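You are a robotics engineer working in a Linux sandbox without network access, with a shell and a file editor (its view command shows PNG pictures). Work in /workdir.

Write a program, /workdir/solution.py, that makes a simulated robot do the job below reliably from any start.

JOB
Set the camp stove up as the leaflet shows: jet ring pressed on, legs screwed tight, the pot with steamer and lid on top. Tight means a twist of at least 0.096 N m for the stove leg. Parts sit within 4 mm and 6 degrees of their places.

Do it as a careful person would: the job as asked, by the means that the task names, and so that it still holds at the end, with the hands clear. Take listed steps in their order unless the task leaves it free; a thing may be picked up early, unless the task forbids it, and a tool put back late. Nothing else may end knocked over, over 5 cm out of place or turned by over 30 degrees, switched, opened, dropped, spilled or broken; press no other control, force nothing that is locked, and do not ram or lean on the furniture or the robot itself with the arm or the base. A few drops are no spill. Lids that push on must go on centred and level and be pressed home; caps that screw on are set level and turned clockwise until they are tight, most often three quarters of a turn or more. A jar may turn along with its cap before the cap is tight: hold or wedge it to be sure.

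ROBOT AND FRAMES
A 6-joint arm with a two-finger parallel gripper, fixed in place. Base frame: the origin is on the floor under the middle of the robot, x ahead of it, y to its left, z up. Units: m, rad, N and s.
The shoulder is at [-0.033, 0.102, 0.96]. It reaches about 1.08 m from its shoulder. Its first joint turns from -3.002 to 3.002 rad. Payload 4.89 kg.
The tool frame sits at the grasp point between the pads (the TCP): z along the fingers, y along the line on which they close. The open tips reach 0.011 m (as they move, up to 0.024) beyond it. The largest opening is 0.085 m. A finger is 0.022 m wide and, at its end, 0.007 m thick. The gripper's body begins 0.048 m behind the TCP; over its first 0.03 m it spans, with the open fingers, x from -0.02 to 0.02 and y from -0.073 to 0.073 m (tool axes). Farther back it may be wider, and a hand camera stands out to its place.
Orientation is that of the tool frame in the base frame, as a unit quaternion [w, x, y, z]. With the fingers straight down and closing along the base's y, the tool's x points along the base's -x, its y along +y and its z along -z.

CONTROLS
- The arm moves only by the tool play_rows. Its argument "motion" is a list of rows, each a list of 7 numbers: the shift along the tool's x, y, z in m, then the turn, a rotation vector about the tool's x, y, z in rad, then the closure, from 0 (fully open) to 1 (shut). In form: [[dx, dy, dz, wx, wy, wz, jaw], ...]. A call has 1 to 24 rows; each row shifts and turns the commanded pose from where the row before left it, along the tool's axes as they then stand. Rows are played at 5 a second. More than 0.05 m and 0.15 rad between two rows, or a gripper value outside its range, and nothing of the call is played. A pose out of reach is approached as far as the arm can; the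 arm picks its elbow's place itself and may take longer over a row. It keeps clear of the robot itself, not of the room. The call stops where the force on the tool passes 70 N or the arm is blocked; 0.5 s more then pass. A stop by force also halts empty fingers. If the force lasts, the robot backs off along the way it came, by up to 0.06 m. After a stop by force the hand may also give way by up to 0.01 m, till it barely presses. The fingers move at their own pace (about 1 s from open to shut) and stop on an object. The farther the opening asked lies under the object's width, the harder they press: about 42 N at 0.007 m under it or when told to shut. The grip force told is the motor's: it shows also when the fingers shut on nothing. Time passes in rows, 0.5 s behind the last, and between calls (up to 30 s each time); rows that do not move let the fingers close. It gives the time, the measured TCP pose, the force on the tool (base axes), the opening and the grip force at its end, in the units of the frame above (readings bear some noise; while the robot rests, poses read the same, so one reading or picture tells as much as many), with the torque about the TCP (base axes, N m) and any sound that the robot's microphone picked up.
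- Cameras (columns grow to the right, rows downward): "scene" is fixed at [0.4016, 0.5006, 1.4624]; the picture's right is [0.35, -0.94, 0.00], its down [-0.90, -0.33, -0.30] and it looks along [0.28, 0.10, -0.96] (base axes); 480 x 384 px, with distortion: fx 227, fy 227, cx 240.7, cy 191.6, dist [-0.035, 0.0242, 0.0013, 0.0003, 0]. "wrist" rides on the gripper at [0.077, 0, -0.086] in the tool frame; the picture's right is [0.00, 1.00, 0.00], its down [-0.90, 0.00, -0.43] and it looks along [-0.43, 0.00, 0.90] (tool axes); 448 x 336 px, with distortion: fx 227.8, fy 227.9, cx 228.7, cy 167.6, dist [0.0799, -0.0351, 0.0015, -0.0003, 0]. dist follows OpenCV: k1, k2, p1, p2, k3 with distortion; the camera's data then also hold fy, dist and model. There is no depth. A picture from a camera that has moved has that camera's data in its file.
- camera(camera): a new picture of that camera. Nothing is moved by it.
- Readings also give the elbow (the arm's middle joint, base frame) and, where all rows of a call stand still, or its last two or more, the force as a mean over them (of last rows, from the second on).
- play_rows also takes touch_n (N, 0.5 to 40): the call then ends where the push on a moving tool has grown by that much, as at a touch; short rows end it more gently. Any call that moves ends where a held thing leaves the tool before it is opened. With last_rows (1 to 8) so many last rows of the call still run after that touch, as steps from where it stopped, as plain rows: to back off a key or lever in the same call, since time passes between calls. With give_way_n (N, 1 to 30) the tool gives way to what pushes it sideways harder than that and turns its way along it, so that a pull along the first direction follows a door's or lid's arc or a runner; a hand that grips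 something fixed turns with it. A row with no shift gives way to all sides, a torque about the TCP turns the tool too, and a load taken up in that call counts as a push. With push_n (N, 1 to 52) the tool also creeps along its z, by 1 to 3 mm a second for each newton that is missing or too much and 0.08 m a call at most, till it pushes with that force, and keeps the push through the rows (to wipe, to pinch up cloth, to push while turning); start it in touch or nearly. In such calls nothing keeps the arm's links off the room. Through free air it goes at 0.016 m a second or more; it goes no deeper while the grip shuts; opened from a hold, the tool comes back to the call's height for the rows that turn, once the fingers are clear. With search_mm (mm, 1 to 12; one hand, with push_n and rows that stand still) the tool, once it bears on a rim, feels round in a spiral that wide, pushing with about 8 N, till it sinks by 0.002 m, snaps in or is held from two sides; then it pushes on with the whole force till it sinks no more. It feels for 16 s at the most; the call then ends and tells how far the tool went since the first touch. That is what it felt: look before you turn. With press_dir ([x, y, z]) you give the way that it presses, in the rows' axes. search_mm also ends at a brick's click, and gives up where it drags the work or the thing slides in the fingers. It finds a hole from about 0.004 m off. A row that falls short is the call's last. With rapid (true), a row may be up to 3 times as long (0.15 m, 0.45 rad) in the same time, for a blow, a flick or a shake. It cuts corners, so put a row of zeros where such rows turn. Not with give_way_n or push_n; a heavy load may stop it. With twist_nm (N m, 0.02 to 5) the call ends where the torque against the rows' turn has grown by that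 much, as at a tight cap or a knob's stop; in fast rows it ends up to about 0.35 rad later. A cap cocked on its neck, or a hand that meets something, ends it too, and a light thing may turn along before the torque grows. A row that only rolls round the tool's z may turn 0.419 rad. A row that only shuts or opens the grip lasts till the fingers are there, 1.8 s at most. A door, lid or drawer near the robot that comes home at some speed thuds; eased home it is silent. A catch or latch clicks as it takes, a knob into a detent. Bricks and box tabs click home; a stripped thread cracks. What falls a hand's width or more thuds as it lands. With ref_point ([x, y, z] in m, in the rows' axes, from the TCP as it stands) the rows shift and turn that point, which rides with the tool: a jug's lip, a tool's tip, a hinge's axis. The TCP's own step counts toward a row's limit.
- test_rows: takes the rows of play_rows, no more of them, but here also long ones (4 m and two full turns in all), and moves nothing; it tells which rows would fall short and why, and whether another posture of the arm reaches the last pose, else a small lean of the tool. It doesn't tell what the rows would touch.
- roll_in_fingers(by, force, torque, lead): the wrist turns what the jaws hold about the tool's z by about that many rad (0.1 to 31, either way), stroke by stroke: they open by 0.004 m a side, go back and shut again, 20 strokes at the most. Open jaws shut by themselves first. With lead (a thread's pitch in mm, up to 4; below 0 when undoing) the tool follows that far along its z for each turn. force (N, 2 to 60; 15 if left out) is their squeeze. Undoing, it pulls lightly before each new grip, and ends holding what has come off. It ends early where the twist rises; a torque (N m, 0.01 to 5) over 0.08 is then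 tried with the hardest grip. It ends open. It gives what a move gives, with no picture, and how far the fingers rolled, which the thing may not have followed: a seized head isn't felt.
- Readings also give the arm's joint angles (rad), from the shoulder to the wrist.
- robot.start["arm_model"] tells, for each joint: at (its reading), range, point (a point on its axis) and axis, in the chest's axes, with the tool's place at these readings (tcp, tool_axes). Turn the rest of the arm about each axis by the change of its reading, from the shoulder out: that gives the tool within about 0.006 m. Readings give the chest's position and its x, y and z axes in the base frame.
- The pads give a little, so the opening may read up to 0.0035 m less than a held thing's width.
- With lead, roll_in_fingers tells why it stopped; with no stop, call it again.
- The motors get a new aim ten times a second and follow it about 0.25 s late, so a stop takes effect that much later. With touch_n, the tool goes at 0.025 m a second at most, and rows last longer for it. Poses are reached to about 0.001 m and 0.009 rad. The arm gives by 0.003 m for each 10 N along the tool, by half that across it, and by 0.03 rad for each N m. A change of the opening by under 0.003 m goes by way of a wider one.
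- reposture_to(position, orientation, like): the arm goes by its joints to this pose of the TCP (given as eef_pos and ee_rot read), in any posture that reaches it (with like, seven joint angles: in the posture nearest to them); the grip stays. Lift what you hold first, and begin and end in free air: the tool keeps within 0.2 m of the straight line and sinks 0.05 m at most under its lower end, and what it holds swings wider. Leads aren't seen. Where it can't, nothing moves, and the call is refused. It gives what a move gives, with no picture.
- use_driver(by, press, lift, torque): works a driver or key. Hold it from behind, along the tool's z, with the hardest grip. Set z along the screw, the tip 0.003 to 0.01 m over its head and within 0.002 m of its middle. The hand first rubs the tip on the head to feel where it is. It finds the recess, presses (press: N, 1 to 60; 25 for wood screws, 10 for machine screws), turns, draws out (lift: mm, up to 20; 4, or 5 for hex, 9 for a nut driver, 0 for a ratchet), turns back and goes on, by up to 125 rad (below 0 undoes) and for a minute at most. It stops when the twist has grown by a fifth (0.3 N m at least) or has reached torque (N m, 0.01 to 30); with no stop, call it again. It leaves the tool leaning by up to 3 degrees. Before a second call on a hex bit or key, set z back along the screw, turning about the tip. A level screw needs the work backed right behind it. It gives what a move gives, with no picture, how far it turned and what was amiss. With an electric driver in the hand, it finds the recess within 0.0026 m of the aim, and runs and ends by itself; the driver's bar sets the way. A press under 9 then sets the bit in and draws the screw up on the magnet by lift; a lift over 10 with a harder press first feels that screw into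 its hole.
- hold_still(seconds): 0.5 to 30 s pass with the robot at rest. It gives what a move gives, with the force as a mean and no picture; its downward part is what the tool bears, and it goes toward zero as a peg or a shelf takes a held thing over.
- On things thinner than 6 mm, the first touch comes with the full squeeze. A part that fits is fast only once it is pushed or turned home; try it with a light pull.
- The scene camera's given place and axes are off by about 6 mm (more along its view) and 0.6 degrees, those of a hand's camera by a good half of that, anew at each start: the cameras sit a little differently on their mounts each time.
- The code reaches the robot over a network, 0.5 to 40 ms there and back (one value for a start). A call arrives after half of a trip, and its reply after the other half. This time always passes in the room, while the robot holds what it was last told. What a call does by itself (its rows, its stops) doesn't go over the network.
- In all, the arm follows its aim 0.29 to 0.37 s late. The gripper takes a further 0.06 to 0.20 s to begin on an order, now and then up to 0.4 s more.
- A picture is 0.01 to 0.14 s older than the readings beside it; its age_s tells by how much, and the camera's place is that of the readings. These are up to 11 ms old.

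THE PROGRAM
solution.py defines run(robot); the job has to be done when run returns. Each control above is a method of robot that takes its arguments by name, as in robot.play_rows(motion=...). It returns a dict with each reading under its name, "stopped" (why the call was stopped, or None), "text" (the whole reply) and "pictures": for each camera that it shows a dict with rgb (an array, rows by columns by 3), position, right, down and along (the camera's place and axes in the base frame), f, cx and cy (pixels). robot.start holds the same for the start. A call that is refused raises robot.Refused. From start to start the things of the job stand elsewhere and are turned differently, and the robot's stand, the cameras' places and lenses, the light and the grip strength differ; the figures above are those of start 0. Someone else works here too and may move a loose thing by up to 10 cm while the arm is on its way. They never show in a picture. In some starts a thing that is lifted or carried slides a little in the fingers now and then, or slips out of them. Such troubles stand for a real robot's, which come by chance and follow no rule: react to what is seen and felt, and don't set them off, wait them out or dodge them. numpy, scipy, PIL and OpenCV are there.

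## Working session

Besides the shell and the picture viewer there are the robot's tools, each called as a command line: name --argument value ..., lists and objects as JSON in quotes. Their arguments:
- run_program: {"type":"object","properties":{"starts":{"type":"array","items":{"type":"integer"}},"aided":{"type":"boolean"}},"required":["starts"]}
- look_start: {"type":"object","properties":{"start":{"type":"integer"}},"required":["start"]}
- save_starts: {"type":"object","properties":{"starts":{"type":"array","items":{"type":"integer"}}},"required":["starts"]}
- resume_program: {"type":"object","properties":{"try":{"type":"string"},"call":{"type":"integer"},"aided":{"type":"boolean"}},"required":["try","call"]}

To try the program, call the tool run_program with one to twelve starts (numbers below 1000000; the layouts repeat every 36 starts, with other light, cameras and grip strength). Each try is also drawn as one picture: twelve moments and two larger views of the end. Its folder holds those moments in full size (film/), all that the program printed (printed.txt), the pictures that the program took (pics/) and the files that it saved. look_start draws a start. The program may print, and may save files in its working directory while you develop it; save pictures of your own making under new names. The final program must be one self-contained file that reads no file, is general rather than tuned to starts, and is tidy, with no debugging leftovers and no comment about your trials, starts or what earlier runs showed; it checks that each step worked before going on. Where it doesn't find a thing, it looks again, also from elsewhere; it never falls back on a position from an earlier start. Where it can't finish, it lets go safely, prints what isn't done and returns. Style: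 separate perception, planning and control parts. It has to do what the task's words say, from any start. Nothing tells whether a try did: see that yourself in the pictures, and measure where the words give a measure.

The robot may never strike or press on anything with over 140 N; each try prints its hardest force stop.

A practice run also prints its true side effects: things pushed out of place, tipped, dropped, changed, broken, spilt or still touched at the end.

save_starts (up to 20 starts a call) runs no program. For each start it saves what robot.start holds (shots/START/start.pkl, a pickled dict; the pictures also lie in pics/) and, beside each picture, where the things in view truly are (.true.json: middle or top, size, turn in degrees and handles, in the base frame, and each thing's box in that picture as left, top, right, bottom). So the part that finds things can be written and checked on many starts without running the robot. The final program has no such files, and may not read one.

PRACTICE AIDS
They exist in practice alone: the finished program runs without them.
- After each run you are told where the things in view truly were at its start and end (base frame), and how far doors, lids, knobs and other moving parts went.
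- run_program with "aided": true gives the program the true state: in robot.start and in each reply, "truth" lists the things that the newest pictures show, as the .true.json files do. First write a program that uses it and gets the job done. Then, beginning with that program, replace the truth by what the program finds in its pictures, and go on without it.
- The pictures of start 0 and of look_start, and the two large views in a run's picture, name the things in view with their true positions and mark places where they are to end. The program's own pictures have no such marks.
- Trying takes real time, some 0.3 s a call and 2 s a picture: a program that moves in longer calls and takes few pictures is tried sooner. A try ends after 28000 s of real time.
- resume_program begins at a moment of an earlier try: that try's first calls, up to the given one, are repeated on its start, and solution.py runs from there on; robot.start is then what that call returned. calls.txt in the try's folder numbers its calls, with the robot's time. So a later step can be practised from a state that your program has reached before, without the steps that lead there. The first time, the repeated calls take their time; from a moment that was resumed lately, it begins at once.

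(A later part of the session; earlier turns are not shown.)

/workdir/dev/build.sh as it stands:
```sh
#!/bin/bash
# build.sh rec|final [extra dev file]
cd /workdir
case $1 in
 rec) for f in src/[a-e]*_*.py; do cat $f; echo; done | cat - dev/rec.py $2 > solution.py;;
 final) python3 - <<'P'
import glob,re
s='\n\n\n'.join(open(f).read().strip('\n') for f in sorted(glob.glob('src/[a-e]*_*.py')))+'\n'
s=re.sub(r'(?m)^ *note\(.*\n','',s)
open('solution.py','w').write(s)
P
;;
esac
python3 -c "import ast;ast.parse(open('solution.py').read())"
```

```bash
cd /workdir && cat src/c_planning.py src/d_control.py
```

```text
# ======================================================================================
# Planning
# ======================================================================================

HOVER = 45 * MM          # how far over its place a held part waits while the place is looked at
LOOK_GAP = 30 * MM       # how much higher than needed the fingers wait while a part is looked at
ASKEW = np.radians(4)    # a part that tilts more is first put down upright
CLUTTER_HEIGHT = 45 * MM
CAMERA_PLACE = np.array([0.077, 0.0, -0.086])


class Kinematics:
    """The arm's link lengths, taken from the robot's own model, and what it can reach."""

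    def __init__(self, start):
        model = start["arm_model"]
        points, axes, tcp = (np.array(model[key], float) for key in ("point", "axis", "tcp"))
        across = axes[1]

        def in_plane(vector):
            return float(np.linalg.norm(vector - (vector @ across) * across))

        self.shoulder = np.array(start["chest position"]) + points[0]
        self.full_stretch = in_plane(points[3] - points[1]) + in_plane(points[4] - points[3])
        self.link = abs((points[6] - points[5]) @ axes[5])
        self.hand = abs((tcp - points[5]) @ axes[6])
        self.side = (points[5] - points[0]) @ across
        self.roll_limit = model["range"][6][1] - 0.25

    def azimuth(self, p):
        return float(np.arctan2(p[1] - self.shoulder[1], p[0] - self.shoulder[0]))

    def polar(self, azimuth, distance, z):
        return np.array([*(self.shoulder + distance * heading(azimuth))[:2], z])

    def posture(self, pose):
        """The first and the last joint's angles, the outer wrist joint's place and the forearm's end."""
        R = pose.R
        wrist = pose.p - self.hand * R[:, 2]
        turn = self.azimuth(wrist) - np.arcsin(min(1.0, self.side / level_distance(wrist, self.shoulder)))
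        across = heading(turn + np.pi / 2)
        outward = np.cross(R[:, 2], across)
        roll = turn - pose.yaw + wrap(np.arctan2(outward @ R[:, 1], -outward @ R[:, 0]) - turn + pose.yaw)
        return turn, roll, wrist, wrist - self.link * outward / np.linalg.norm(outward) - self.side * across

    def spare_reach(self, pose):
        """How much farther the arm could stretch; below zero the pose is not to be used."""
        _, roll, _, forearm_end = self.posture(pose)
        if abs(roll) > self.roll_limit:
            return -1.0
        return self.full_stretch - 7 * MM - float(np.linalg.norm(forearm_end - self.shoulder))

    def pulled_in(self, pose):
        """The pose itself, or the nearest one towards the robot that is in reach."""
        for _ in range(4):
            lack = -self.spare_reach(pose)
            if not 0 < lack < 1:
                break
            pose = pose.shifted(-(1.1 * lack + MM) * heading(self.azimuth(pose.p)))
        return pose


def hand_balls(opening):
    """Balls (x, y, z, radius in the tool frame) that stand for fingers, gripper and camera."""
    pad, tip = opening / 2 / MM, finger_reach(opening) / MM
    finger = [(-7.5, pad + 3.5, tip - 3.5, 3.5), (0, pad + 3.5, tip - 3.5, 3.5), (7.5, pad + 3.5, tip - 3.5, 3.5),
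              (-5, pad + 6, tip - 17, 6), (5, pad + 6, tip - 17, 6), (0, pad + 12, tip - 36, 12),
              (0, pad + 12, tip - 58, 18), (0, 50, -69, 21), (0, 18, -69, 21)]
    body = [(0, 0, -110, 48), (0, 0, -165, 52), (50, 0, -110, 25), (80, 0, -95, 28)]
    return np.array(finger + [(x, -y, z, r) for x, y, z, r in finger] + body) * MM


def load_balls(load):
    """Balls round a part that is given in the tool frame."""
    size = min(load.kind.radius, 5 * MM)
    rim = (load.kind.radius - size) * heading(np.arange(16) * np.pi / 8)
    points = np.vstack([rim + z * UP for z in (size, load.kind.height / 2, load.kind.height - size)])
    return np.c_[load.p + points @ load.R.T, np.full(len(points), size)]


def columns(thing):
    """Upright cylinders (x, y, radius, top) that enclose a thing."""
    kind, (x, y, z) = thing.kind, thing.p
    if thing.tilt > ASKEW:
        centres = thing.p + np.outer(np.linspace(0, kind.height, 6), thing.R[:, 2])
        return [(cx, cy, kind.radius, cz + kind.radius * np.sin(thing.tilt)) for cx, cy, cz in centres]
    if kind is LEG:
        return [(x, y, kind.radius, z + LEG_SHOULDER), (x, y, 4 * MM, z + kind.height)]
    if kind is HOLDER:
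        return [(*(thing.p + peg * PEG_SPACING * thing.R[:, 0])[:2], 30 * MM, z + 16 * MM) for peg in (-1, 0, 1)]
    if kind is FOOT:
        studs = thing.p + STUD_CIRCLE * heading(thing.yaw + THIRDS)
        return [(x, y, kind.radius, z + 12 * MM)] + [(sx, sy, 3 * MM, z + 23 * MM) for sx, sy, _ in studs]
    return [(x, y, kind.radius, z + kind.height)]


class Obstacles:
    """Distances from the hand, the wrist and a carried part to everything else."""

    def __init__(self, scene, kinematics, without=None):
        self.kinematics, self.scene = kinematics, scene
        things = [thing for thing in scene.things()
                  if without is None or thing.kind is not without.kind or level_distance(thing.p, without.p) > 0.02]
        self.columns = np.array([column for thing in things for column in columns(thing)]
                                + [(x, y, 6 * MM, scene.table + CLUTTER_HEIGHT) for x, y in scene.clutter]
                                ).reshape(-1, 4)

    def _to_columns(self, points):
        if not len(self.columns):
            return np.full(len(points), np.inf)
        aside = np.linalg.norm(points[:, None, :2] - self.columns[:, :2], axis=2) - self.columns[:, 2]
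        above = points[:, None, 2] - self.columns[:, 3]
        outside = np.hypot(np.maximum(aside, 0), np.maximum(above, 0))
        return (outside + np.minimum(np.maximum(aside, above), 0)).min(1)

    def to_points(self, points):
        return np.minimum(self._to_columns(points), self.scene.to_easel(points) - 6 * MM)

    def _balls(self, pose, opening, load=None):
        balls = hand_balls(opening) if load is None else np.vstack([hand_balls(opening), load_balls(load)])
        *_, wrist, forearm_end = self.kinematics.posture(pose)
        joints = [wrist, (wrist + forearm_end) / 2, forearm_end]
        return np.vstack([pose.p + balls[:, :3] @ pose.R.T, joints]), np.r_[balls[:, 3], [0.06] * 3]

    def clearance(self, pose, opening, load=None):
        centres, radii = self._balls(pose, opening, load)
        return float((self.to_points(centres) - radii).min())

    def over_table(self, pose, opening):
        centres, radii = self._balls(pose, opening)
        return float((centres[:, 2] - radii).min()) - self.scene.table


def grasp_pose(thing, yaw, lean):
    """The tool pose that grips a thing in its usual place, with the given yaw and lean."""
    kind, pose, axis = thing.kind, Pose(np.zeros(3), yaw, lean), thing.R[:, 2]
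    side = pose.R[:, 1]
    if kind is TRIVET and np.cos(3 * (yaw + np.pi / 2 - thing.yaw)) < 0:
        side = -side
    side = side - (side @ axis) * axis
    tips = thing.p + kind.offset * side + (kind.tips + FINGER_HALF_WIDTH * abs(pose.R[:, 0] @ axis)) * axis
    return pose.shifted(tips - finger_reach(kind.width) * pose.R[:, 2])


def waist_grasp_pose(thing, yaw, lean, table):
    """The tool pose that grips a cylinder round its middle, as deep as the palm and the table allow."""
    kind, pose = thing.kind, Pose(np.zeros(3), yaw, lean)
    along, axis = pose.R[:, 2], thing.R[:, 2]
    towards_palm = kind.height / 2 * abs(along @ axis) + kind.radius * np.linalg.norm(np.cross(along, axis))
    pose = pose.shifted(thing.middle + min(10 * MM - finger_reach(kind.width), 44 * MM - towards_palm) * along)
    return pose.shifted(max(0.0, table + 1.5 * MM - pose.lowest_tip(kind.width)) * UP)


def grasp_yaws(thing, azimuth):
    """The yaws worth trying: all round, but only those in line with an arm for the trivet."""
    if thing.kind is TRIVET:
        return azimuth + wrap(thing.yaw + np.pi / 2 - azimuth + np.arange(6) * np.pi / 3)
    first = np.arctan2(thing.R[1, 2], thing.R[0, 2]) if thing.tilt > ASKEW else azimuth
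    return azimuth + wrap(first - azimuth + np.arange(24) * np.pi / 12)


def adjusted_grasp(grasp, planned, thing):
    """A grasp that was planned for a thing's former place, carried over to where it is now."""
    turn = wrap(thing.yaw - planned.yaw, THIRDS[1]) if thing.kind is TRIVET else 0.0
    return grasp_pose(thing, grasp.yaw + turn, grasp.lean)


def clear_height(thing, grasp):
    """How far over a grasp the tool is when the finger tips just clear the part."""
    return thing.top + 5 * MM - grasp.lowest_tip(thing.kind.width)


def approach_opening(kind):
    return min(FULL_OPENING, kind.width + (8 if kind is FOOT else 20) * MM)


def release_opening(kind):
    return min(FULL_OPENING, kind.width + 10 * MM)


def placing_pose(load, place, yaw):
    """The tool pose that stands a held part (given in the tool frame) upright at a place."""
    lean = float(np.arctan2(-load.R[0, 2], -load.R[2, 2]))
    pose = Pose(np.zeros(3), yaw, lean)
    return pose.shifted(place - pose.R @ load.p)


def resting_pose(load, spot, yaw, on_its_side):
    """The tool pose that stands a held part on a spot of the table, or lays it there."""
    lean = placing_pose(load, spot, yaw).lean
    pose = Pose(np.zeros(3), yaw, lean - on_its_side * np.sign(lean) * np.pi / 2)
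    part = load.carried_by(pose.p, pose.R)
    return pose.shifted(spot - (*part.middle[:2], part.bottom))


def aligned_yaw(load, foot, yaw):
    """The tool yaw nearest to the given one that suits the stove's legs.

    The trivet's eyes must be over them, and the fingers on the shield midway between two.
    """
    pose = placing_pose(load, np.zeros(3), yaw)
    if load.kind is TRIVET:
        return yaw + wrap(foot.yaw - load.carried_by(pose.p, pose.R).yaw, THIRDS[1])
    if load.kind is SHIELD:
        return yaw + wrap(foot.yaw + np.pi / 3 - np.arctan2(pose.p[1], pose.p[0]), THIRDS[1])
    return yaw


class Planner:
    """Chooses grasps, placements, views and the ways between them."""

    YAWS = np.radians(np.arange(-165, 166, 15))
    LEANS = np.radians([0, 5, 10, 15, 20, 25, 30])
    STEEPEST = np.radians(60)
    ROOMY = 12 * MM
    TRANSIT_MARGIN = 16 * MM

    def __init__(self, kinematics, scene):
        self.kinematics, self.scene = kinematics, scene

    def _obstacles(self, without=None):
        return Obstacles(self.scene, self.kinematics, without)

    def _cost(self, pose, obstacles, opening, rise, load=None):
        """What speaks against a pose that is entered from above: lack of room, lean and a turned wrist."""
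        column = [pose.shifted(share * rise * UP) for share in (0, 0.5, 1)]
        if (abs(pose.lean) > self.STEEPEST + 0.01 or min(self.kinematics.spare_reach(step) for step in column) < 0
                or obstacles.over_table(pose, opening) < -MM):
            return np.inf
        room = min(obstacles.clearance(step, opening, load) for step in column)
        if room < -2 * MM:
            return np.inf
        return (400 * max(0.0, self.ROOMY - room) + 6 * abs(pose.lean)
                + 0.6 * abs(pose.yaw - self.kinematics.azimuth(pose.p)))

    @staticmethod
    def _cheapest(options, purpose):
        cost, best = min(options, key=lambda option: option[0], default=(np.inf, None))
        if cost == np.inf:
            raise Setback(f"there is no way to {purpose}")
        return best

    def _grasp_cost(self, thing, pose, obstacles, failed):
        repeats = sum(abs(wrap(pose.yaw - yaw, np.pi)) < 0.5 for yaw in failed)
        rise = clear_height(thing, pose) + LOOK_GAP
        return 3 * repeats + self._cost(pose, obstacles, approach_opening(thing.kind), rise)

    def grasp(self, thing, failed):
        """How to grip an upright part; yaws that have failed before are shunned."""
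        azimuth, obstacles = self.kinematics.azimuth(thing.p), self._obstacles(thing)
        poses = [grasp_pose(thing, yaw, lean * np.sign(np.cos(yaw - azimuth)))
                 for yaw in grasp_yaws(thing, azimuth) for lean in self.LEANS]
        return self._cheapest(((self._grasp_cost(thing, pose, obstacles, failed), pose) for pose in poses),
                              f"grip the {thing.kind.name}")

    def askew_grasp(self, thing, failed):
        """How to grip a part that lies askew so that it can be put down upright, or at least on its side."""
        kind, axis, obstacles = thing.kind, thing.R[:, 2], self._obstacles(thing)
        cylinder, options = kind not in (SHIELD, TRIVET, LID), []
        for yaw in grasp_yaws(thing, self.kinematics.azimuth(thing.p)):
            skew = abs(heading(yaw + np.pi / 2) @ axis)
            for lean in np.linspace(-self.STEEPEST, self.STEEPEST, 17) if skew < 0.35 else ():
                slant = np.arccos(np.clip(-Pose(thing.p, yaw, lean).R[:, 2] @ axis, -1, 1))
                if cylinder and max(thing.tilt, slant) > np.radians(50):
                    pose = waist_grasp_pose(thing, yaw, lean, self.scene.table)
                elif cylinder or slant < 0.55:
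                    pose = grasp_pose(thing, yaw, lean)
                else:
                    continue
                cost = self._grasp_cost(thing, pose, obstacles, failed) + 12 * skew + 4 * slant ** 2
                options.append((cost + 6 * (slant > self.STEEPEST), pose))
        for cost, pose in sorted(options, key=lambda option: option[0]):
            if cost < np.inf and any(each < np.inf for each, _ in self._rests(thing.seen_from(pose.p, pose.R), obstacles)):
                return pose
        raise Setback(f"there is no way to grip the {kind.name} as it lies")

    def _rests(self, load, obstacles):
        """(cost, pose) for the ways to put a held part down. If it must lie, its top should point at the robot."""
        slant = abs(placing_pose(load, np.zeros(3), 0.0).lean)
        for spot in self.scene.spots:
            azimuth = self.kinematics.azimuth(spot)
            for yaw in azimuth + self.YAWS:
                for on_its_side in (False, True) if slant > np.pi / 4 else (False,):
                    pose = resting_pose(load, spot, yaw, on_its_side)
                    cost = self._cost(pose, obstacles, release_opening(load.kind), load.kind.height + HOVER, load)
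                    away = heading(azimuth) @ pose.R @ load.R[:, 2]
                    yield cost + on_its_side * (15 + 4 * away) + 5 * level_distance(spot, self.kinematics.shoulder), pose

    def rest(self, load):
        return self._cheapest(self._rests(load, self._obstacles()), f"put the {load.kind.name} down")

    def placement(self, load, place):
        """The yaw with which to put a held part on the stove."""
        kind, foot, obstacles = load.kind, self.scene.loose[FOOT], self._obstacles()
        poses = [placing_pose(load, place + (kind is WICK) * WICK.slack * UP, aligned_yaw(load, foot, yaw))
                 for yaw in self.kinematics.azimuth(place) + self.YAWS]
        return self._cheapest(((self._cost(pose, obstacles, release_opening(kind), kind.entry + 20 * MM), pose.yaw)
                               for pose in poses), f"put the {kind.name} on")

    def view(self, point, yaw, lean, distance):
        """A free pose from which the point shows above the fingers, at least this far off."""
        obstacles, level = self._obstacles(), Pose(np.zeros(3), yaw, lean)
        sight = level.R @ np.array([-0.28, 0.0, 0.96])
        for extra in np.arange(0, 0.3, 0.02):
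            pose = self.kinematics.pulled_in(level.shifted(point - (distance + extra) * sight - level.R @ CAMERA_PLACE))
            if obstacles.clearance(pose, FULL_OPENING) > self.TRANSIT_MARGIN:
                break
        return pose

    def survey_poses(self, start, shift=0.0):
        """Two arcs of views over the work area, in an order that begins near the tool."""
        azimuths = np.radians([20, 45, 70]) + shift
        if self.kinematics.azimuth(start.p) > azimuths[1]:
            azimuths = azimuths[::-1]
        z = self.scene.table + 0.35
        near = [Pose(self.kinematics.polar(a, 0.63, z), a, -0.2) for a in azimuths]
        far = [Pose(self.kinematics.polar(a, 0.78, z), a, 0.05) for a in azimuths[::-1]]
        return near + far

    def _room_along(self, path, obstacles, opening, load):
        """The least clearance on a path; near its ends less is asked, as they may be close to things."""
        room = np.inf
        for a, b in zip(path, path[1:]):
            count = int(max(np.linalg.norm(b.p - a.p) / 0.015, np.hypot(b.yaw - a.yaw, b.lean - a.lean) / 0.15)) + 1
            for pose in (a.towards(b, i / count) for i in range(1, count + 1)):
                from_ends = min(level_distance(pose.p, end.p) + 0.05 * abs(pose.yaw - end.yaw)
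                                for end in (path[0], path[-1]))
                allowance = max(0.0, self.TRANSIT_MARGIN + 2 * MM - from_ends / 2)
                room = min(room, obstacles.clearance(pose, opening, load) + allowance)
        return room

    def route(self, start, goal, opening, load=None):
        """Waypoints from start to goal: up, across at the lowest free height, and down."""
        obstacles, pull = self._obstacles(), self.kinematics.pulled_in
        best, most = None, -np.inf
        for z in np.arange(max(start.p[2], goal.p[2]), max(start.p[2], goal.p[2]) + 0.3, 0.015):
            first, last = pull(start.at_height(z)), pull(goal.at_height(z))
            middle = pull(first.towards(last, 0.5))
            inward = middle.shifted(-0.12 * heading(self.kinematics.azimuth(middle.p)))
            for via in (middle, inward):
                path = [start, first, via, last, goal]
                room = self._room_along(path, obstacles, opening, load)
                if room >= self.TRANSIT_MARGIN:
                    return path[1:]
                if room > most:
                    best, most = path[1:], room
        if most < 0:
            raise Setback("there is no free way for the hand")
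        return best

    def foot_shift(self):
        """The grasp and the short pull that bring all studs within reach of an upright hand, or None."""
        foot = self.scene.loose[FOOT]
        screwing_height = LEG.seat + LEG.tips + finger_reach(LEG.width) + LEG.entry + 25 * MM

        def spare(shift):
            tops = foot.p + shift + STUD_CIRCLE * heading(foot.yaw + THIRDS) + screwing_height * UP
            return min(self.kinematics.spare_reach(Pose(top, self.kinematics.azimuth(top))) for top in tops)

        if spare(0.0) > 4 * MM:
            return None
        obstacles = self._obstacles(foot)
        others = Obstacles(replace(self.scene, fitted=[]), self.kinematics, foot)
        rim = FOOT.radius * heading(np.arange(24) * np.pi / 12) + 10 * MM * UP
        best, most = None, -np.inf
        for turn in np.radians([0, -15, 15, -30, 30, -45, 45]):
            direction = self.kinematics.azimuth(foot.p) + np.pi + turn
            for length in np.arange(15, 46, 5) * MM:
                shift, grasp = length * heading(direction), grasp_pose(foot, direction - np.pi / 2, 0.0)
                room = min(others.to_points(foot.p + shift + rim).min(),
                           others.clearance(grasp.shifted(shift), approach_opening(FOOT)))
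                worth = min(spare(shift), 10 * MM) + 2 * min(room, self.ROOMY) - 0.01 * length
                if room > 2 * MM and obstacles.clearance(grasp, approach_opening(FOOT)) > -5 * MM and worth > most:
                    best, most = (grasp, shift), worth
        return best

# ======================================================================================
# Control
# ======================================================================================

class Arm:
    """Drives the tool to absolute poses, keeping track of the aim that the robot's rows build on."""

    ROW_SHIFT, ROW_TURN, ROW_ROLL, ROWS_PER_CALL = 0.048, 0.145, 0.41, 24

    def __init__(self, robot):
        self.robot = robot
        self.jaw = 0.0
        self.sounds = ""
        self._read(robot.start)
        self._adopt_measured_pose()

    def _read(self, reply):
        self.reply = reply
        w, x, y, z = reply["ee_rot"]
        self.R = Rotation.from_quat([x, y, z, w]).as_matrix()
        joints = reply["joint angles"]
        wound = joints[0] - joints[-1]
        yaw = wound + wrap(np.arctan2(-self.R[0, 1], self.R[1, 1]) - wound)
        lean = np.arctan2(self.R[:, 2] @ heading(yaw), -self.R[2, 2])
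        self.pose = Pose(np.array(reply["eef_pos"], float), float(yaw), float(lean))
        self.opening = reply["width"]
        self.sounds += str(reply.get("heard") or "")

    def _call(self, control, **arguments):
        try:
            return getattr(self.robot, control)(**arguments)
        except self.robot.Refused as refusal:
            self._adopt_measured_pose()
            raise Setback(f"the robot refused a call ({refusal})") from refusal

    def _adopt_measured_pose(self):
        self.aim, self.aim_R = self.pose, self.R

    def _rows(self, goal, step):
        """The rows from the present aim to the goal, which becomes the aim."""
        start = self.aim
        shift = np.linalg.norm(goal.p - start.p)
        turn = np.hypot(goal.yaw - start.yaw, goal.lean - start.lean)
        askew = np.linalg.norm(Rotation.from_matrix(self.aim_R.T @ start.R).as_rotvec())
        only_rolls = max(shift, askew, abs(start.lean), abs(goal.lean)) < 1e-9
        count = int(np.ceil(max(shift / step, (turn + askew) / (self.ROW_ROLL if only_rolls else self.ROW_TURN))))
        rows, p, R = [], start.p, self.aim_R
        for i in range(1, count + 1):
            pose = start.towards(goal, i / count)
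            row = [*(R.T @ (pose.p - p)), *Rotation.from_matrix(R.T @ pose.R).as_rotvec(), self.jaw]
            rows.append([round(float(value), 8) for value in row])
            p, R = pose.p, pose.R
        self.aim, self.aim_R = goal, goal.R
        return rows

    def _still(self, count=1):
        return [[0.0] * 6 + [self.jaw]] * count

    def _play(self, rows, **options):
        """Play rows; returns why the robot stopped short, or None."""
        for first in range(0, len(rows), self.ROWS_PER_CALL):
            self._read(self._call("play_rows", motion=rows[first:first + self.ROWS_PER_CALL], **options))
            if self.reply["stopped"]:
                self._adopt_measured_pose()
                return self.reply["stopped"]
        return None

    def move(self, *goals, step=ROW_SHIFT):
        """Go through the goals in free air, pausing at sharp corners so that they are not cut."""
        rows, last = [], np.zeros(3)
        for goal in goals:
            leg = goal.p - self.aim.p
            if leg @ last < 0.7 * np.linalg.norm(leg) * np.linalg.norm(last):
                rows += self._still()
            last = leg if np.linalg.norm(leg) > 1e-6 else last
            rows += self._rows(goal, step)
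        for _ in range(3):
            stop = self._play(rows or self._still())
            if stop:
                raise Setback(f"a move was stopped ({stop})")
            if np.linalg.norm(self.pose.p - self.aim.p) < 5 * MM:
                return
            self._adopt_measured_pose()
            rows = self._rows(goals[-1], step)
        self._adopt_measured_pose()
        raise Setback("the arm did not get where it was sent")

    def settle(self, goal, tolerance=0.5 * MM):
        """Arrive exactly, from just above: long moves end a little off, short ones do not."""
        self.move(goal.shifted(3 * MM * UP))
        for _ in range(3):
            self.move(goal)
            error = self.pose.p - goal.p
            self.aim = self.aim.shifted(0.6 * error)
            if np.linalg.norm(error[:2]) < tolerance:
                break

    def lower(self, depth, force, step=4 * MM):
        """Go straight down until something pushes back; returns whether it did."""
        start = self.aim
        stop = self._play(self._rows(start.shifted(-depth * UP), step), touch_n=force)
        if stop:
            self.aim, self.aim_R = start.at_height(self.pose.p[2]), start.R
        return bool(stop)

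    def feel_in(self):
        """Push straight down lightly and feel round until the held part finds its opening."""
        down = [round(float(value), 4) for value in self.R.T @ -UP]
        self._play(self._still(3), push_n=8, press_dir=down, search_mm=3)
        self._adopt_measured_pose()

    def set_opening(self, opening, wait=True):
        """Zero shuts the fingers with their whole force. Without waiting, the next move does it."""
        self.jaw = float(np.clip(1 - opening / FULL_OPENING, 0, 1))
        if wait:
            self._play(self._still())

    def spin(self, angle, torque):
        """Screw in what stands between the fingers; they end open.

        Returns whether the torque rose, and how far they rolled.
        """
        self._read(self._call("roll_in_fingers", by=angle, lead=1.0, torque=torque))
        self._adopt_measured_pose()
        self.set_opening(self.opening, wait=False)
        return bool(self.reply["stopped"]), self.reply.get("fingers rolled", 0.0)

    def twist(self, angle):
        """Turn clockwise by a small angle; returns the torque with which that is resisted."""
        self._play(self._rows(replace(self.aim, yaw=self.aim.yaw - angle), self.ROW_SHIFT))
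        return self.reply["wrist_torque"][2]

    def picture(self):
        return self._call("camera", camera="wrist")["pictures"]["wrist"]
```

```bash
cd /workdir && cat src/e_job.py dev/rec.py dev/drop.py
```

```text
# ======================================================================================
# The job
# ======================================================================================

class Assembly:
    """Puts the parts on one after the other, and checks each before it goes on."""

    TRIES = 6
    TIGHT = 0.11  # N m; a leg counts as tight from 0.096
    RESTS_ON = {WICK: BURNER, RING: BURNER, STEAMER: POT, LID: STEAMER}

    def __init__(self, robot):
        self.arm = Arm(robot)
        self.kinematics = Kinematics(robot.start)
        self.scene = Scene()
        self.planner = Planner(self.kinematics, self.scene)
        self.eyes = Eyes(self.scene)
        self.load = None   # the part in the fingers, in the tool frame
        self.failed = []   # yaws with which the present part could not be gripped
        self.to_do = [BURNER, WICK, RING, LEG, LEG, LEG, SHIELD, TRIVET, POT, STEAMER, LID]

    # ---- looking

    def travel(self, goal):
        opening = self.arm.opening if self.load else FULL_OPENING
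        self.arm.move(*self.planner.route(self.arm.aim, goal, opening, self.load))

    def look(self):
        return self.eyes.take(self.arm.picture(), self.arm.pose.p, self.arm.R, self.arm.opening)

    def look_at(self, point, turn=0.0, lean=0.0, distance=0.22):
        self.travel(self.planner.view(point, self.kinematics.azimuth(point) + turn, lean, distance))
        return self.look()

    def overview(self, shift):
        views = []
        for pose in self.planner.survey_poses(self.arm.aim, shift):
            self.arm.move(self.kinematics.pulled_in(self.arm.aim.at_height(pose.p[2])), pose)
            views.append(self.look())
        return views

    def survey(self, wanted):
        """Look over the whole table, and from more places while something is missing."""
        views = []
        for shift in (0.0, 0.2, -0.2):
            views += self.overview(shift)
            wanted = self.eyes.search(views, wanted)
            if not wanted and self.scene.easel:
                break
        if wanted:
            raise Setback("not found: " + ", ".join(sorted(kind.name for kind in wanted)))
        return views

    def learn_the_scene(self):
        far = self.survey({FOOT, HOLDER, *self.to_do} - {LEG})
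        foot = self.scene.loose[FOOT].p + FOOT.height * UP
        close = [self.look_at(foot, turn, lean) for turn, lean in ((-1.4, 0.0), (0.0, 0.25), (1.4, 0.0), (0.0, -0.2))]
        self.eyes.calibrate(far, close)
        self.scene.spots = [thing.p for kind, thing in self.scene.loose.items() if kind in self.to_do]

    def find_again(self, kind):
        """Look for a thing that is not where it was, first nearby and then everywhere."""
        last = self.scene.loose[kind].p
        for turn in (0.0, 0.9, -0.9):
            views = [self.look_at(last, turn, distance=0.36)]
            if not self.eyes.search(views, {kind}):
                break
        else:
            views = self.survey({kind})
        self.eyes.sharpen(kind, views)

    def find_fallen(self, kind):
        """Look for a part that may lie anyhow: round its last place first, and then over the whole table."""
        last = self.scene.loose[kind].middle
        aim = np.array([*last[:2], (last[2] + 2 * self.scene.table) / 3])
        far = [self.look_at(aim, turn, lean, 0.35) for turn, lean in ((0.0, -0.15), (1.2, 0.15), (-1.2, 0.15))]
        for reach in (0.11, 0.44):
            for guess in self.eyes.search_fallen(kind, far, last, reach)[:3]:
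                self.scene.loose[kind] = guess
                close = [self.look_at(guess.middle, turn, 0.1) for turn in (-0.8, 0.8)]
                for self.scene.loose[kind] in self.eyes.search_fallen(kind, far[:3] + close, guess.middle, 0.0):
                    return
            far += self.overview(0.0)
        raise Setback(f"the {kind.name} is lost")

    # ---- picking

    def next_peg(self):
        return min(self.scene.pegs, key=lambda peg: level_distance(self.scene.leg_on_peg(peg).p,
                                                                    self.kinematics.shoulder))

    def source(self, kind):
        """The part of this kind that is to be taken next."""
        return self.scene.loose.get(kind) or self.scene.leg_on_peg(self.next_peg())

    def strike_off(self, kind):
        """Remove the part that is to be taken next from the scene, and return it."""
        thing = self.source(kind)
        if self.scene.loose.pop(kind, None) is None:
            self.scene.pegs.remove(self.next_peg())
        return thing

    def drift(self, kind):
        """Look at the part from where the hand is; returns how far it has moved, which is infinite if it is gone."""
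        before = self.source(kind)
        if not self.eyes.update(kind if kind in self.scene.loose else HOLDER, self.look()):
            return np.inf
        now = self.source(kind)
        return level_distance(now.p, before.p) + 0.04 * abs(wrap(now.yaw - before.yaw))

    def hover(self, thing, grasp, gap):
        """Go to where the fingers are this much higher than they need be to clear the thing."""
        pose = grasp.shifted((clear_height(thing, grasp) + gap) * UP)
        if gap < LOOK_GAP:
            self.arm.set_opening(approach_opening(thing.kind), wait=False)
            self.arm.move(grasp.at_height(self.arm.aim.p[2]), pose)
        else:
            self.arm.set_opening(FULL_OPENING, wait=False)
            self.travel(pose)

    def approach(self, kind):
        """Bring the open fingers to just over the part, having seen it from there; returns the grasp."""
        for _ in range(8):
            planned = self.source(kind)
            grasp = self.planner.grasp(planned, self.failed)
            self.hover(planned, grasp, LOOK_GAP)
            drift = self.drift(kind)
            if drift == np.inf:
                self.find_again(kind if kind in self.scene.loose else HOLDER)
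            elif drift < 6 * MM:
                self.hover(planned, adjusted_grasp(grasp, planned, self.source(kind)), 3 * MM)
                if self.drift(kind) < 3 * MM:
                    return adjusted_grasp(grasp, planned, self.source(kind))
        raise Setback(f"the {kind.name} was not seen well enough to grip it")

    def close_on(self, thing, grasp, leeway=4 * MM):
        """Come down round a thing and grip it; returns whether the hand got there and the width is right."""
        arm, height = self.arm, clear_height(thing, grasp)
        arm.settle(grasp.shifted(height * UP), tolerance=MM)
        if arm.lower(height, force=5) and arm.pose.p[2] > grasp.p[2] + leeway / 2:
            return False
        arm.set_opening(0.0)
        return arm.opening > max(MM, thing.kind.width / 3) and -leeway < arm.opening - thing.kind.width < leeway

    def take(self, kind, grasp, leeway=4 * MM):
        """Grip the part that the fingers hover over, and lift it."""
        thing = self.source(kind)
        if not self.close_on(thing, grasp, leeway):
            self.failed.append(grasp.yaw)
            raise Setback(f"the {kind.name} could not be gripped")
        load = self.strike_off(kind).seen_from(self.arm.pose.p, self.arm.R)
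        self.load = load.moved(dy=thing.seen_from(grasp.p, grasp.R).p[1] - load.p[1])
        self.arm.move(self.arm.aim.shifted((15 * MM + clear_height(thing, grasp) / 2) * UP), step=12 * MM)

    # ---- placing

    def next_seat(self, kind):
        """Where the part belongs, in the foot's frame. Legs go on from the farthest stud."""
        if kind is not LEG:
            below = [part.p for part in self.scene.fitted if part.kind is self.RESTS_ON.get(kind)]
            return np.array([*(below[0][:2] if below else (0, 0)), kind.seat])
        free = [seat for seat in STUD_CIRCLE * heading(THIRDS) + LEG.seat * UP
                if all(level_distance(seat, part.p) > 0.02 for part in self.scene.fitted)]
        return max(free, key=lambda seat: level_distance(self.place_of(seat), self.kinematics.shoulder))

    def place_of(self, seat):
        foot = self.scene.loose[FOOT]
        return foot.p + foot.R @ seat

    def held(self):
        return self.load.carried_by(self.arm.pose.p, self.arm.R)

    def holds_something(self):
        return self.arm.opening > self.load.kind.width / 3

    def measure_load(self, view):
        guess = self.held()
        if guess.kind is LEG and self.arm.opening < 0.75 * LEG.width:
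            tips = self.arm.pose.lowest_tip(self.arm.opening) - guess.p[2]
            guess = guess.moved(dz=min(0.0, tips - LEG_SHOULDER - 3 * MM))
        seen = self.eyes.in_hand(guess, view) if self.holds_something() else None
        if seen is None:
            raise Setback(f"the {guess.kind.name} is not in the fingers as it should be")
        self.load = seen.seen_from(self.arm.pose.p, self.arm.R)

    def line_up(self, seat):
        """Bring the held part to just over its guide, having measured both it and the stove."""
        kind = self.load.kind

        def goal(yaw, height):
            yaw = aligned_yaw(self.load, self.scene.loose[FOOT], yaw)
            return placing_pose(self.load, self.place_of(seat) + (kind.entry + height) * UP, yaw)

        for _ in range(5):
            yaw = self.planner.placement(self.load, self.place_of(seat))
            before = goal(yaw, HOVER)
            self.travel(self.kinematics.pulled_in(before))
            view = self.look()
            self.measure_load(view)
            if not self.eyes.update(FOOT, view, self.held()):
                self.find_again(FOOT)
            elif level_distance(goal(yaw, HOVER).p, before.p) < 10 * MM:
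                break
        else:
            raise Setback("the stove was not seen well enough")
        for _ in range(3):
            before = goal(yaw, 5 * MM)
            self.arm.settle(before)
            self.measure_load(self.look())
            if level_distance(goal(yaw, 5 * MM).p, before.p) < 0.7 * MM:
                break

    def over_seat(self, seat):
        return self.held().p[2] - self.place_of(seat)[2]

    def insert(self, seat):
        """Lower the held part until it sits; if it catches, feel for the way in or line up anew."""
        kind, arm = self.load.kind, self.arm
        for _ in range(3):
            self.line_up(seat)
            arm.lower(self.over_seat(seat) + 4 * MM, force=3)
            if self.over_seat(seat) > kind.slack:
                arm.feel_in()
            if kind in (RING, LID):
                arm.lower(self.over_seat(seat) + 6 * MM, force=12 if kind is RING else 6, step=2 * MM)
            if kind is RING and "snap" not in arm.sounds and self.over_seat(seat) < 5 * MM:
                arm.lower(self.over_seat(seat) + 9 * MM, force=25, step=2 * MM)
            if not self.holds_something():
                raise Setback(f"the {kind.name} has slipped out of the fingers")
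            if self.over_seat(seat) < kind.slack or kind is RING and "snap" in arm.sounds:
                return
            arm.move(arm.aim.shifted((kind.entry + 15 * MM - self.over_seat(seat)) * UP), step=15 * MM)
        raise Setback(f"the {kind.name} does not go in")

    def let_go(self):
        """Open the fingers; the part is then a loose one until it is seen to sit."""
        part, self.load = self.held(), None
        self.scene.loose[part.kind] = part
        self.arm.set_opening(release_opening(part.kind))

    def withdraw(self, kind):
        clear = self.arm.aim.shifted(max(0.0, clear_height(self.scene.loose[kind], self.arm.aim) + 7 * MM) * UP)
        self.arm.move(clear, self.kinematics.pulled_in(clear.shifted(25 * MM * UP)), step=25 * MM)
        self.arm.set_opening(FULL_OPENING)

    def screw_tight(self, seat):
        """Run the leg down its thread, then twist it with the full grip.

        Returns whether the torque stayed up, and whether the leg went round often enough before that.
        """
        arm, axis, turned = self.arm, self.place_of(seat), 0.0
        height = axis[2] + LEG.tips + finger_reach(LEG.width)
        arm.move(Pose(np.array([*axis[:2], height]), arm.aim.yaw))
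        for _ in range(4):
            for angle in (31, 10):
                stopped, rolled = arm.spin(angle, 0.13)
                turned += rolled
                if stopped:
                    break
            middle = self.kinematics.posture(arm.aim)[0]
            upright = Pose(arm.aim.p, arm.aim.yaw)
            arm.move(upright, replace(upright, yaw=max(upright.yaw, middle - 1.0)))
            arm.set_opening(0.0)
            gripped, torques = arm.opening > LEG.width / 2, []
            while gripped and len(torques) < 12:
                torques.append(arm.twist(0.06))
                if len(torques) >= 6 and not 0.04 < np.mean(torques[-5:]) < self.TIGHT:
                    break
            arm.set_opening(release_opening(LEG))
            if not gripped or np.mean(torques[-5:]) >= self.TIGHT:
                return gripped, turned > 4 * np.pi
        return False, False

    def bring_foot_within_reach(self):
        """Legs are screwed with the hand upright, so a far foot is pulled a little nearer."""
        plan = self.planner.foot_shift()
        if plan is None:
            return
        foot, (grasp, shift) = self.scene.loose[FOOT], plan
        self.hover(foot, grasp, 2 * LOOK_GAP)
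        self.hover(foot, grasp, 3 * MM)
        if self.close_on(foot, grasp):
            self.arm.move(self.arm.aim.shifted(shift), step=5 * MM)
            self.scene.loose[FOOT] = foot.moved(*shift[:2])
        self.arm.set_opening(approach_opening(FOOT))
        self.arm.move(self.arm.aim.shifted(0.07 * UP))
        self.arm.set_opening(FULL_OPENING, wait=False)
        if not self.eyes.update(FOOT, self.look_at(self.scene.loose[FOOT].p)):
            self.find_again(FOOT)

    # ---- checking

    def sits(self, part, seat):
        place = self.place_of(seat)
        return level_distance(part.p, place) < 3.5 * MM and abs(part.p[2] - place[2]) < 3 * MM and part.tilt < ASKEW

    def inspect(self, kind, seat):
        """Look at the part just let go, from several sides if in doubt; returns whether it sits."""
        views = []
        for turn in (None, 0.9, -0.9):
            views.append(self.look() if turn is None else self.look_at(self.place_of(seat), turn, 0.3, 0.25))
            self.eyes.update(FOOT, views[-1])
            seen = self.eyes.on_stove(Thing(kind, self.place_of(seat), self.scene.loose[FOOT].R), views)
            note("inspect", kind.name, seen and (seen.p - self.place_of(seat)) / MM, seen and np.degrees(seen.tilt))
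            if seen:
                self.scene.loose[kind] = seen
                if self.sits(seen, seat):
                    return True
        return False

    def count_as_fitted(self, kind, seat):
        foot, part = self.scene.loose[FOOT], self.scene.loose.pop(kind)
        if kind not in (LEG, TRIVET):
            seat = np.array([*part.seen_from(foot.p, foot.R).p[:2], seat[2]])
        self.scene.fitted.append(Thing(kind, seat))

    # ---- recovering

    def put_down(self):
        """Put the held part on a free spot of the table and let go."""
        kind = self.load.kind
        self.travel(self.planner.rest(self.load).shifted(HOVER * UP))
        self.arm.lower(HOVER + 12 * MM, force=3)
        self.let_go()
        self.withdraw(kind)

    def free_the_hand(self):
        """Put down what is still held; else let go of whatever the fingers are on and rise from it."""
        if self.load:
            self.arm.set_opening(0.0)
            if self.holds_something():
                return self.put_down()
            self.scene.loose[self.load.kind], self.load = self.held(), None
        self.arm.set_opening(min(FULL_OPENING, self.arm.opening + 10 * MM))
        self.raise_hand(0.25)
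        self.arm.set_opening(FULL_OPENING)

    def raise_hand(self, height):
        top = self.arm.aim.at_height(max(self.arm.aim.p[2], self.scene.table + height))
        self.arm.move(self.kinematics.pulled_in(self.arm.aim.towards(top, 0.4)), self.kinematics.pulled_in(top))

    def recover(self, kind):
        """After a setback: free the hand, find the part anew, and stand it on the table if it lies askew."""
        self.free_the_hand()
        self.scene.loose[kind] = self.strike_off(kind)
        for _ in range(4):
            self.find_fallen(kind)
            thing = self.scene.loose[kind]
            note("found", kind.name, thing.middle / MM, np.degrees(thing.tilt))
            if thing.tilt < ASKEW:
                return
            grasp = self.planner.askew_grasp(thing, self.failed)
            self.hover(thing, grasp, LOOK_GAP)
            self.hover(thing, grasp, 3 * MM)
            self.take(kind, grasp, leeway=12 * MM)
            self.put_down()
        raise Setback(f"the {kind.name} does not stay upright")

    # ---- the steps

    def fit_leg(self):
        if self.to_do.count(LEG) == 3:
            self.bring_foot_within_reach()
        self.take(LEG, self.approach(LEG))
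        seat = self.next_seat(LEG)
        self.insert(seat)
        self.let_go()
        tight, run_down = self.screw_tight(seat)
        self.withdraw(LEG)
        if not (tight and (self.inspect(LEG, seat - LEG_THREAD * UP) or run_down)):
            raise Setback("the leg is not screwed home")
        self.count_as_fitted(LEG, seat - LEG_THREAD * UP)

    def fit_part(self, kind):
        seat = self.next_seat(kind)
        if not (self.sits(self.source(kind), seat) and (kind is not RING or "snap" in self.arm.sounds)):
            self.take(kind, self.approach(kind))
            self.insert(seat)
            self.let_go()
            self.withdraw(kind)
            if not self.inspect(kind, seat):
                raise Setback(f"the {kind.name} does not sit as it should")
        self.count_as_fitted(kind, seat)

    def install(self, kind):
        """Fit a part, and start anew with it after a setback."""
        self.failed = []
        for attempt in range(1, self.TRIES + 1):
            try:
                if attempt > 1:
                    self.recover(kind)
                return self.fit_leg() if kind is LEG else self.fit_part(kind)
            except Setback as setback:
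                print(f"Setback: {setback}.")
                note("setback", str(setback))
        raise Setback(f"the {kind.name} could not be fitted")

    def run(self):
        try:
            self.learn_the_scene()
            while self.to_do:
                self.install(self.to_do[0])
                self.to_do.pop(0)
            print("The stove is set up.")
        except Setback as setback:
            print(f"Stopped: {setback}. Not fitted: {', '.join(kind.name for kind in self.to_do)}.")
        try:
            self.free_the_hand()
            self.raise_hand(0.33)
        except Setback as setback:
            print(f"The hand could not be cleared: {setback}.")


def run(robot):
    Assembly(robot).run()
import pickle as _pk, sys as _sys, traceback as _tb, time as _time
np.set_printoptions(suppress=True,precision=1,linewidth=200)
class _Rec:
    def __init__(s,r): s.r=r; s.start=r.start; s.Refused=r.Refused; s.shots=[]; s.log=open('log.txt','w'); s.last={k:v for k,v in r.start.items() if k!='pictures'}; s.n=0; s.job=None
    def where(s):
        f=_sys._getframe(2); names=[]
        while f:
            o=f.f_locals.get('self')
            if type(o).__name__=='Assembly': s.job=o; names.append(f.f_code.co_name)
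            f=f.f_back
        k=s.job.to_do[0].name if s.job and s.job.to_do else '-'
        return k,[n for n in names[::-1] if n not in('run','install','look','<listcomp>','persist')]
    def __getattr__(s,name):
        def call(**k):
            kind,w=s.where(); o=getattr(s.r,name)(**k); s.n+=1
            if name=='camera':
                pic=o['pictures'][k['camera']]; j=s.job
                state=dict(load=j.load and (j.load.kind.name,j.load.p,j.load.R),loose={a.name:(b.p,b.R) for a,b in j.scene.loose.items()},fitted=[(t.kind.name,t.p) for t in j.scene.fitted],pegs=list(j.scene.pegs),table=j.scene.table) if j else None
                s.shots.append((kind+':'+'/'.join(w),dict(pic),{**s.last,'truth':o.get('truth'),'state':state,'call':s.n}))
                pic['truth']=o.get('truth')
                tr=[(t['name'][-6:],t['centre'],t['foot_top_z'][0],t['yaw'],t['tilt']) for t in o.get('truth') or [] if 'foot_top_z' in t and 'centre' in t if kind.split()[-1] in t['name'] or 'foot' in t['name']]
                print(s.n,'PIC',len(s.shots)-1,kind,'/'.join(w),tr,file=s.log)
            else:
                s.last={a:b for a,b in o.items() if a not in('pictures','truth')}
                ex={a:b for a,b in o.items() if a not in('stopped','text','clock','eef_pos','ee_rot','wrist_force','wrist_torque','width','gripper_force','joint angles','elbow',"joints allow a turn about the tool's z of",'chest position','chest axes','truth','pictures','mean force')}
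                opt={a:b for a,b in k.items() if a not in('motion','press_dir')}
                print(s.n,o['clock'],kind,'/'.join(w),len(k.get('motion',[])),opt or '',np.array(o['eef_pos'])*1000,'q6',o['joint angles'][-1],'F',o['wrist_force'],'T',o['wrist_torque'][2],'w',round(o['width']*1000,1),(o['stopped'] or '')[:60],{a:b for a,b in ex.items() if not a.startswith('stopped')} or '',file=s.log)
            s.log.flush(); return o
        return call
def note(*a):
    if a[0]=='candidate' and not a[-1]: return
    t=' '.join(f'{x:.2f}' if isinstance(x,float) else str(np.round(x*(1000 if a[0]=='candidate' else 1),1)) if isinstance(x,np.ndarray) else str(x) for x in a)
    print('   #',t,file=_LOG)
    if a[0]=='setback': print(t[:110])
_run=run
def run(robot):
    global _LOG
    r=_Rec(robot); _LOG=r.log
    try: _run(r)
    except Exception as e:
        print('EXC',r.n,repr(e)[:200]); print(_tb.format_exc(),file=r.log)
        try:
            a=r.job.arm; a.picture(); a.move(r.job.kinematics.pulled_in(a.aim.at_height(1.03))); a.picture()
        except Exception: pass
    finally: r.log.close(); _pk.dump(r.shots,open('shots.pkl','wb'))

# dev only: drop parts in mid-carry and photograph where they land
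NM={BURNER:'brass burner',WICK:'wick tube',RING:'jet ring',LEG:'stove leg',SHIELD:'wind shield',TRIVET:'trivet',POT:'enamel pot',STEAMER:'steamer basket',LID:'pot lid'}
def _drop(self,kind,rs):
    self.pick(kind); arm=self.arm; seat=self.next_seat(kind); origin=self.held().p
    goal=placing_pose(self.load,self.place_of(seat)+(kind.entry+HOVER)*UP,self.planner.placement(self.load,self.place_of(seat)))
    rows=[]
    for g in self.planner.route(arm.aim,self.kinematics.pulled_in(goal),arm.opening,self.load): rows+=arm._rows(g,.048)+arm._still()*(len(rows)==0)
    k=rs.randint(0,len(rows)); j=max(0,1-(kind.width+.008)/FULL_OPENING)
    rows=[list(r) for r in rows+arm._still(3)][:k+4]
    for r in rows[k:]: r[6]=j
    arm.jaw=j; arm._play(rows); arm._adopt_measured_pose(); spot=np.array([*self.held().p[:2],self.scene.table]); self.load=None; arm.set_opening(FULL_OPENING)
    print(kind.name,k,end=' ')
    def fallen(point,d,views):
        out=[]
        for turn,lean in views:
            self.look_at(point,turn,lean,d); out+=self.arm.robot.shots[-1][2]['truth']
        return [t for t in out if t['name']==NM[kind] and 'centre' in t]
    c=fallen((spot*2+origin*[1,1,0]+[0,0,self.scene.table])/3,.34,((0,-.15),(1.2,.15),(-1.2,.15)))
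    known=[t.p for t in self.scene.things() if t.kind is LEG]+self.gone
    if kind is LEG: c=[t for t in c if all(level_distance(t['centre'],p)>.006 for p in known)]
    if not c: print('not seen'); return
    t=c[-1]; p=np.array(t['centre']); self.gone.append(p); print('tilt',t['tilt'],'low',round(t['foot_top_z'][0]-.74,3),'d',round(level_distance(p,spot),2),'foot',round(level_distance(p,self.scene.loose[FOOT].p),2))
    fallen(p,.22,((-.7,.1),(.7,.1)))
    self.scene.clutter=np.vstack([self.scene.clutter,p[:2]+kind.radius*heading(np.arange(8)*np.pi/4)[:,:2]*.8])
def _dr(self):
    self.learn_the_scene(); self.gone=[]; rs=np.random.RandomState(int(abs(self.arm.robot.start['wrist_force'][0]*100+self.arm.robot.start['eef_pos'][0]*1e4))); 
    n=rs.choice([0,1,3,3,3]); 
    for i,kind in enumerate(list(self.to_do)):
        try:
            if i<n: self.install(kind)
            else: _drop(self,kind,rs)
        except Setback as e:
            print('SB',str(e)[:50]); self.load=None; self.arm.set_opening(FULL_OPENING); self.raise_hand()
        self.to_do.pop(0)
Assembly.run=_dr
```

```bash
cd /workdir && dev/build.sh rec && python3 -c "
import solution
print('ok')" && python3 -m pyflakes solution.py 2>&1 | head; ls runs | tail -15; cat dev/notes.py dev/events.py dev/show.py dev/t_track.py
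```

```text
ok
python3.13: No module named pyflakes
016_start86
016_start87
016_start93
016_start94
016_start97
017_start108
017_start109
017_start110
017_start111
018_start36
018_start37
018_start38
018_start39
018_start40
018_start41
import sys,glob,re,numpy as np
G={}
for d in sorted(glob.glob(sys.argv[1])):
    L=open(d+'/log.txt').read().splitlines(); lab=''; last=''
    for l in L:
        m=re.match(r'\d+ PIC (\d+) (.*?) (\S*) \[',l)
        if m: i=m.group(1); lab=m.group(3).split('/')[-1]; kind=m.group(2); lab+=' low' if 'hover' in last else ''
        elif l.startswith('   # update') or l.startswith('   # confirm'):
            G.setdefault((' '.join(l.split()[1:-1]),lab+(' '+kind if 'foot' in l and len(sys.argv)>2 else '')),[]).append((float(l.split()[-1]),d[-3:]+'#'+i))
        elif l.startswith('   # inspect'):
            m=re.match(r'   # inspect (.*) \[(.*)\] (.*)',l)
            if m: e=np.array(m.group(2).split(),float); G.setdefault(('~'+m.group(1),''),[]).append((np.hypot(*e[:2]),e[2],float(m.group(3)),d[-3:]+'#'+i))
            else: print(d[-3:],i,l)
        elif not l.startswith('   #'): last=l
for k,a in sorted(G.items()):
    if k[0][0]=='~': A=np.array([x[:3] for x in a]); print(k[0],len(a),'xy %.1f z %.1f..%.1f tilt %.1f'%(A[:,0].max(),A[:,1].min(),A[:,1].max(),A[:,2].max()))
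    else: print(*k,len(a),'%.2f'%np.median([x[0] for x in a]),*min(a))
import pickle,sys,glob,re,numpy as np
sys.path.insert(0,'.')
from scipy.spatial.transform import Rotation as Rot
NM={'burner':'brass burner','wick tube':'wick tube','jet ring':'jet ring','leg':'stove leg','wind shield':'wind shield','trivet':'trivet','pot':'enamel pot','steamer':'steamer basket','lid':'pot lid'}
for d in sorted(glob.glob(sys.argv[1])):
    sh=pickle.load(open(d+'/shots.pkl','rb')); out=[]; first={}
    for n,p,o in sh:
        for t in o['truth'] or []:
            if t['name']=='stove leg' or 'foot_top_z' not in t or 'centre' not in t: continue
            c=np.array(t['centre'])
            if t['name'] in first and abs(t['foot_top_z'][0]-.74)<.002 and np.linalg.norm(c-first[t['name']])>.006: out.append(f"MOVED {t['name']} {np.linalg.norm(c-first[t['name']])*1000:.0f} @{n}")
            first[t['name']]=c
        ld=o['state'] and o['state']['load']
        if ld and o['truth']:
            q=o['ee_rot']; R=Rot.from_quat([*q[1:],q[0]]).as_matrix(); P=np.array(o['eef_pos'])+R@ld[1]
            c=[t for t in o['truth'] if t['name']==NM[ld[0]] and 'foot_top_z' in t]
            if c:
                t=min(c,key=lambda t:np.linalg.norm(np.array(t['centre'][:2])-P[:2])); e=np.array([*t['centre'][:2],t['foot_top_z'][0]])-P
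                if ld[0]=='trivet': e[:2]-=.0115*np.array([np.cos(np.radians(t['yaw']+90)),np.sin(np.radians(t['yaw']+90))])
                if np.linalg.norm(e)>.002 or t['tilt']>1: out.append(f"held {ld[0]} {np.round(R.T@e*1000,1)} tilt {t['tilt']}")
    L=open(d+'/log.txt').read().splitlines()
    se=[re.match(r'\d+ [\d.]+ (\w+)',l).group(1) for l in L if 'search_mm' in l]
    print(d[-9:],'search:',se,'|','; '.join(out))
import pickle,sys,numpy as np,cv2
from PIL import Image
sh=pickle.load(open(sys.argv[1]+'/shots.pkl','rb'))
out=sys.argv[2]; sc=float(sys.argv[3]); nc=int(sys.argv[4])
sel=sys.argv[5:] 
ims=[]
for i,(n,p,o) in enumerate(sh):
    if sel and str(i) not in sel and not any(n.startswith(s) for s in sel): continue
    im=cv2.resize(p['rgb'],None,fx=sc,fy=sc,interpolation=cv2.INTER_CUBIC)
    cv2.putText(im,f'{i} {n}',(5,20),0,0.6,(255,255,0),2); ims.append(im)
while len(ims)%nc: ims.append(ims[0]*0)
Image.fromarray(np.vstack([np.hstack(ims[r:r+nc]) for r in range(0,len(ims),nc)])).save(out)
exec(open('/workdir/dev/data.py').read())
import re
from multiprocessing import Pool
def setscene(sc,s):
    st=s[2]['state']; th=truths(s); dz=sc.table-.74
    sc.loose={KIND[k]:Thing(KIND[k],p+dz*UP,R) for k,(p,R) in st['loose'].items()}; sc.pegs=st['pegs']; f=sc.loose[FOOT]
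    tf=[t for t in th if t.kind is FOOT]
    if tf and level_distance(tf[0].p,f.p)<.004: f=sc.loose[FOOT]=f.moved(*(tf[0].p-f.p)[:2],wrap(tf[0].yaw-f.yaw,THIRDS[1]))
    sc.fitted=[]
    for k,p in st['fitted']:
        t=Thing(KIND[k],p); c=[u for u in th if u.kind is t.kind]
        if c and t.kind not in(LEG,TRIVET): t=replace(t,p=np.r_[(f.R.T@(c[0].p-f.p))[:2],p[2]])
        sc.fitted.append(t)
    return th
for k in SHAPES: SHAPES[k]=replace(SHAPES[k],least=0)
def one(d):
    E,sc=loadcal(d); sh=load(d); out=[]; rs=np.random.RandomState(0); dz=sc.table-.74
    for i,s in enumerate(sh):
        lab=s[0]; kn=lab.split(':')[0]
        if i<6 or kn=='-' or 'find_again' in lab or not re.search(sys.argv[1] if len(sys.argv)>1 else '',lab): continue
        v=mkview(s,E.camera); th=setscene(sc,s); ld=s[2]['state']['load']; held=None
        def upd(k,name,held=None):
            c=[t for t in th if t.kind is k]
            if not c or level_distance(c[0].p,sc.loose[k].p)>.004: return
            keep=sc.loose[k]; sc.loose[k]=keep.moved(*rs.uniform(-2,2,2)*MM,rs.uniform(-.02,.02)); E.update(k,v,held); e=sc.loose[k].p-c[0].p; sco=DBG[-1][-1]
            ye=np.degrees(wrap(sc.loose[k].yaw-c[0].yaw,np.pi if k is HOLDER else THIRDS[1])) if k in(FOOT,HOLDER,TRIVET) else 0
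            a=rs.uniform(0,6.3); sc.loose[k]=keep.moved(*(rs.uniform(.02,.04)*heading(a))[:2]); E.update(k,v,held)
            out.append((name,d[-3:],i,np.hypot(*e[:2])/MM,0,ye,sco,DBG[-1][-1])); sc.loose[k]=keep
        if 'approach' in lab: upd(HOLDER if kn=='leg' else KIND[kn],'loose '+kn)
        elif 'line_up' in lab:
            g=Thing(KIND[ld[0]],ld[1],ld[2]).carried_by(v.tool_p,v.tool_R); c=[t for t in th if t.kind is g.kind]
            if not c: continue
            t=min(c,key=lambda t:np.linalg.norm(t.p-g.p))
            if np.linalg.norm(t.p-g.p)>.01: continue
            held=E.in_hand(g.moved(*(rs.uniform(-.6,.6)*MM*v.tool_R[:2,0]),dz=dz+rs.choice([0,0,4*MM])),v); e=held.p-t.p-dz*UP
            out.append(('hand '+kn,d[-3:],i,np.hypot(*e[:2])/MM,e[2]/MM,np.degrees(wrap(held.yaw-t.yaw,THIRDS[1]) if t.kind is TRIVET else held.tilt),DBG[-1][-1],0))
            if 'line_up' not in sh[i-1][0] and len(sys.argv)<3: upd(FOOT,'stove<'+kn,held)
        elif lab.endswith(':') and not ld:
            upd(FOOT,'stove+'+kn); part=sc.fitted.pop(); f=sc.loose[FOOT]; g=part.carried_by(f.p,f.R); c=[t for t in th if t.kind is g.kind]
            if not c: continue
            t=min(c,key=lambda t:np.linalg.norm(t.p-g.p)); h=E.on_stove(g.moved(*rs.uniform(-1,1,2)*MM*(g.kind is not LEG)),[v]); e=h.p-t.p-dz*UP; sco=DBG[-1][-1]
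            h2=E.on_stove(g.moved(dz=-5*MM),[v])
            out.append(('on '+kn,d[-3:],i,np.hypot(*e[:2])/MM,e[2]/MM,np.degrees(h.tilt),sco,abs(h2.p[2]-t.p[2]-dz)/MM))
        elif 'calibrate' in lab: upd(FOOT,'stove bare')
    return out
if __name__=='__main__':
    R=sum(Pool(2).map(one,FULL),[]); G={}
    for r in R: G.setdefault(r[0],[]).append(r)
    for k,a in sorted(G.items()):
        A=np.array([r[3:] for r in a]); w=a[A[:,0].argmax()]
        print('%-18s n%3d xy %.1f/%.1f z %+.1f/%.1f ang %.1f/%.1f score %.2f/%.2f false %.2f  worst %s#%d'%(k,len(a),A[:,0].mean(),A[:,0].max(),A[:,1].mean(),abs(A[:,1]).max(),abs(A[:,2]).mean(),abs(A[:,2]).max(),A[:,3].mean(),A[:,3].min(),A[:,4].max(),w[1],w[2]))
```

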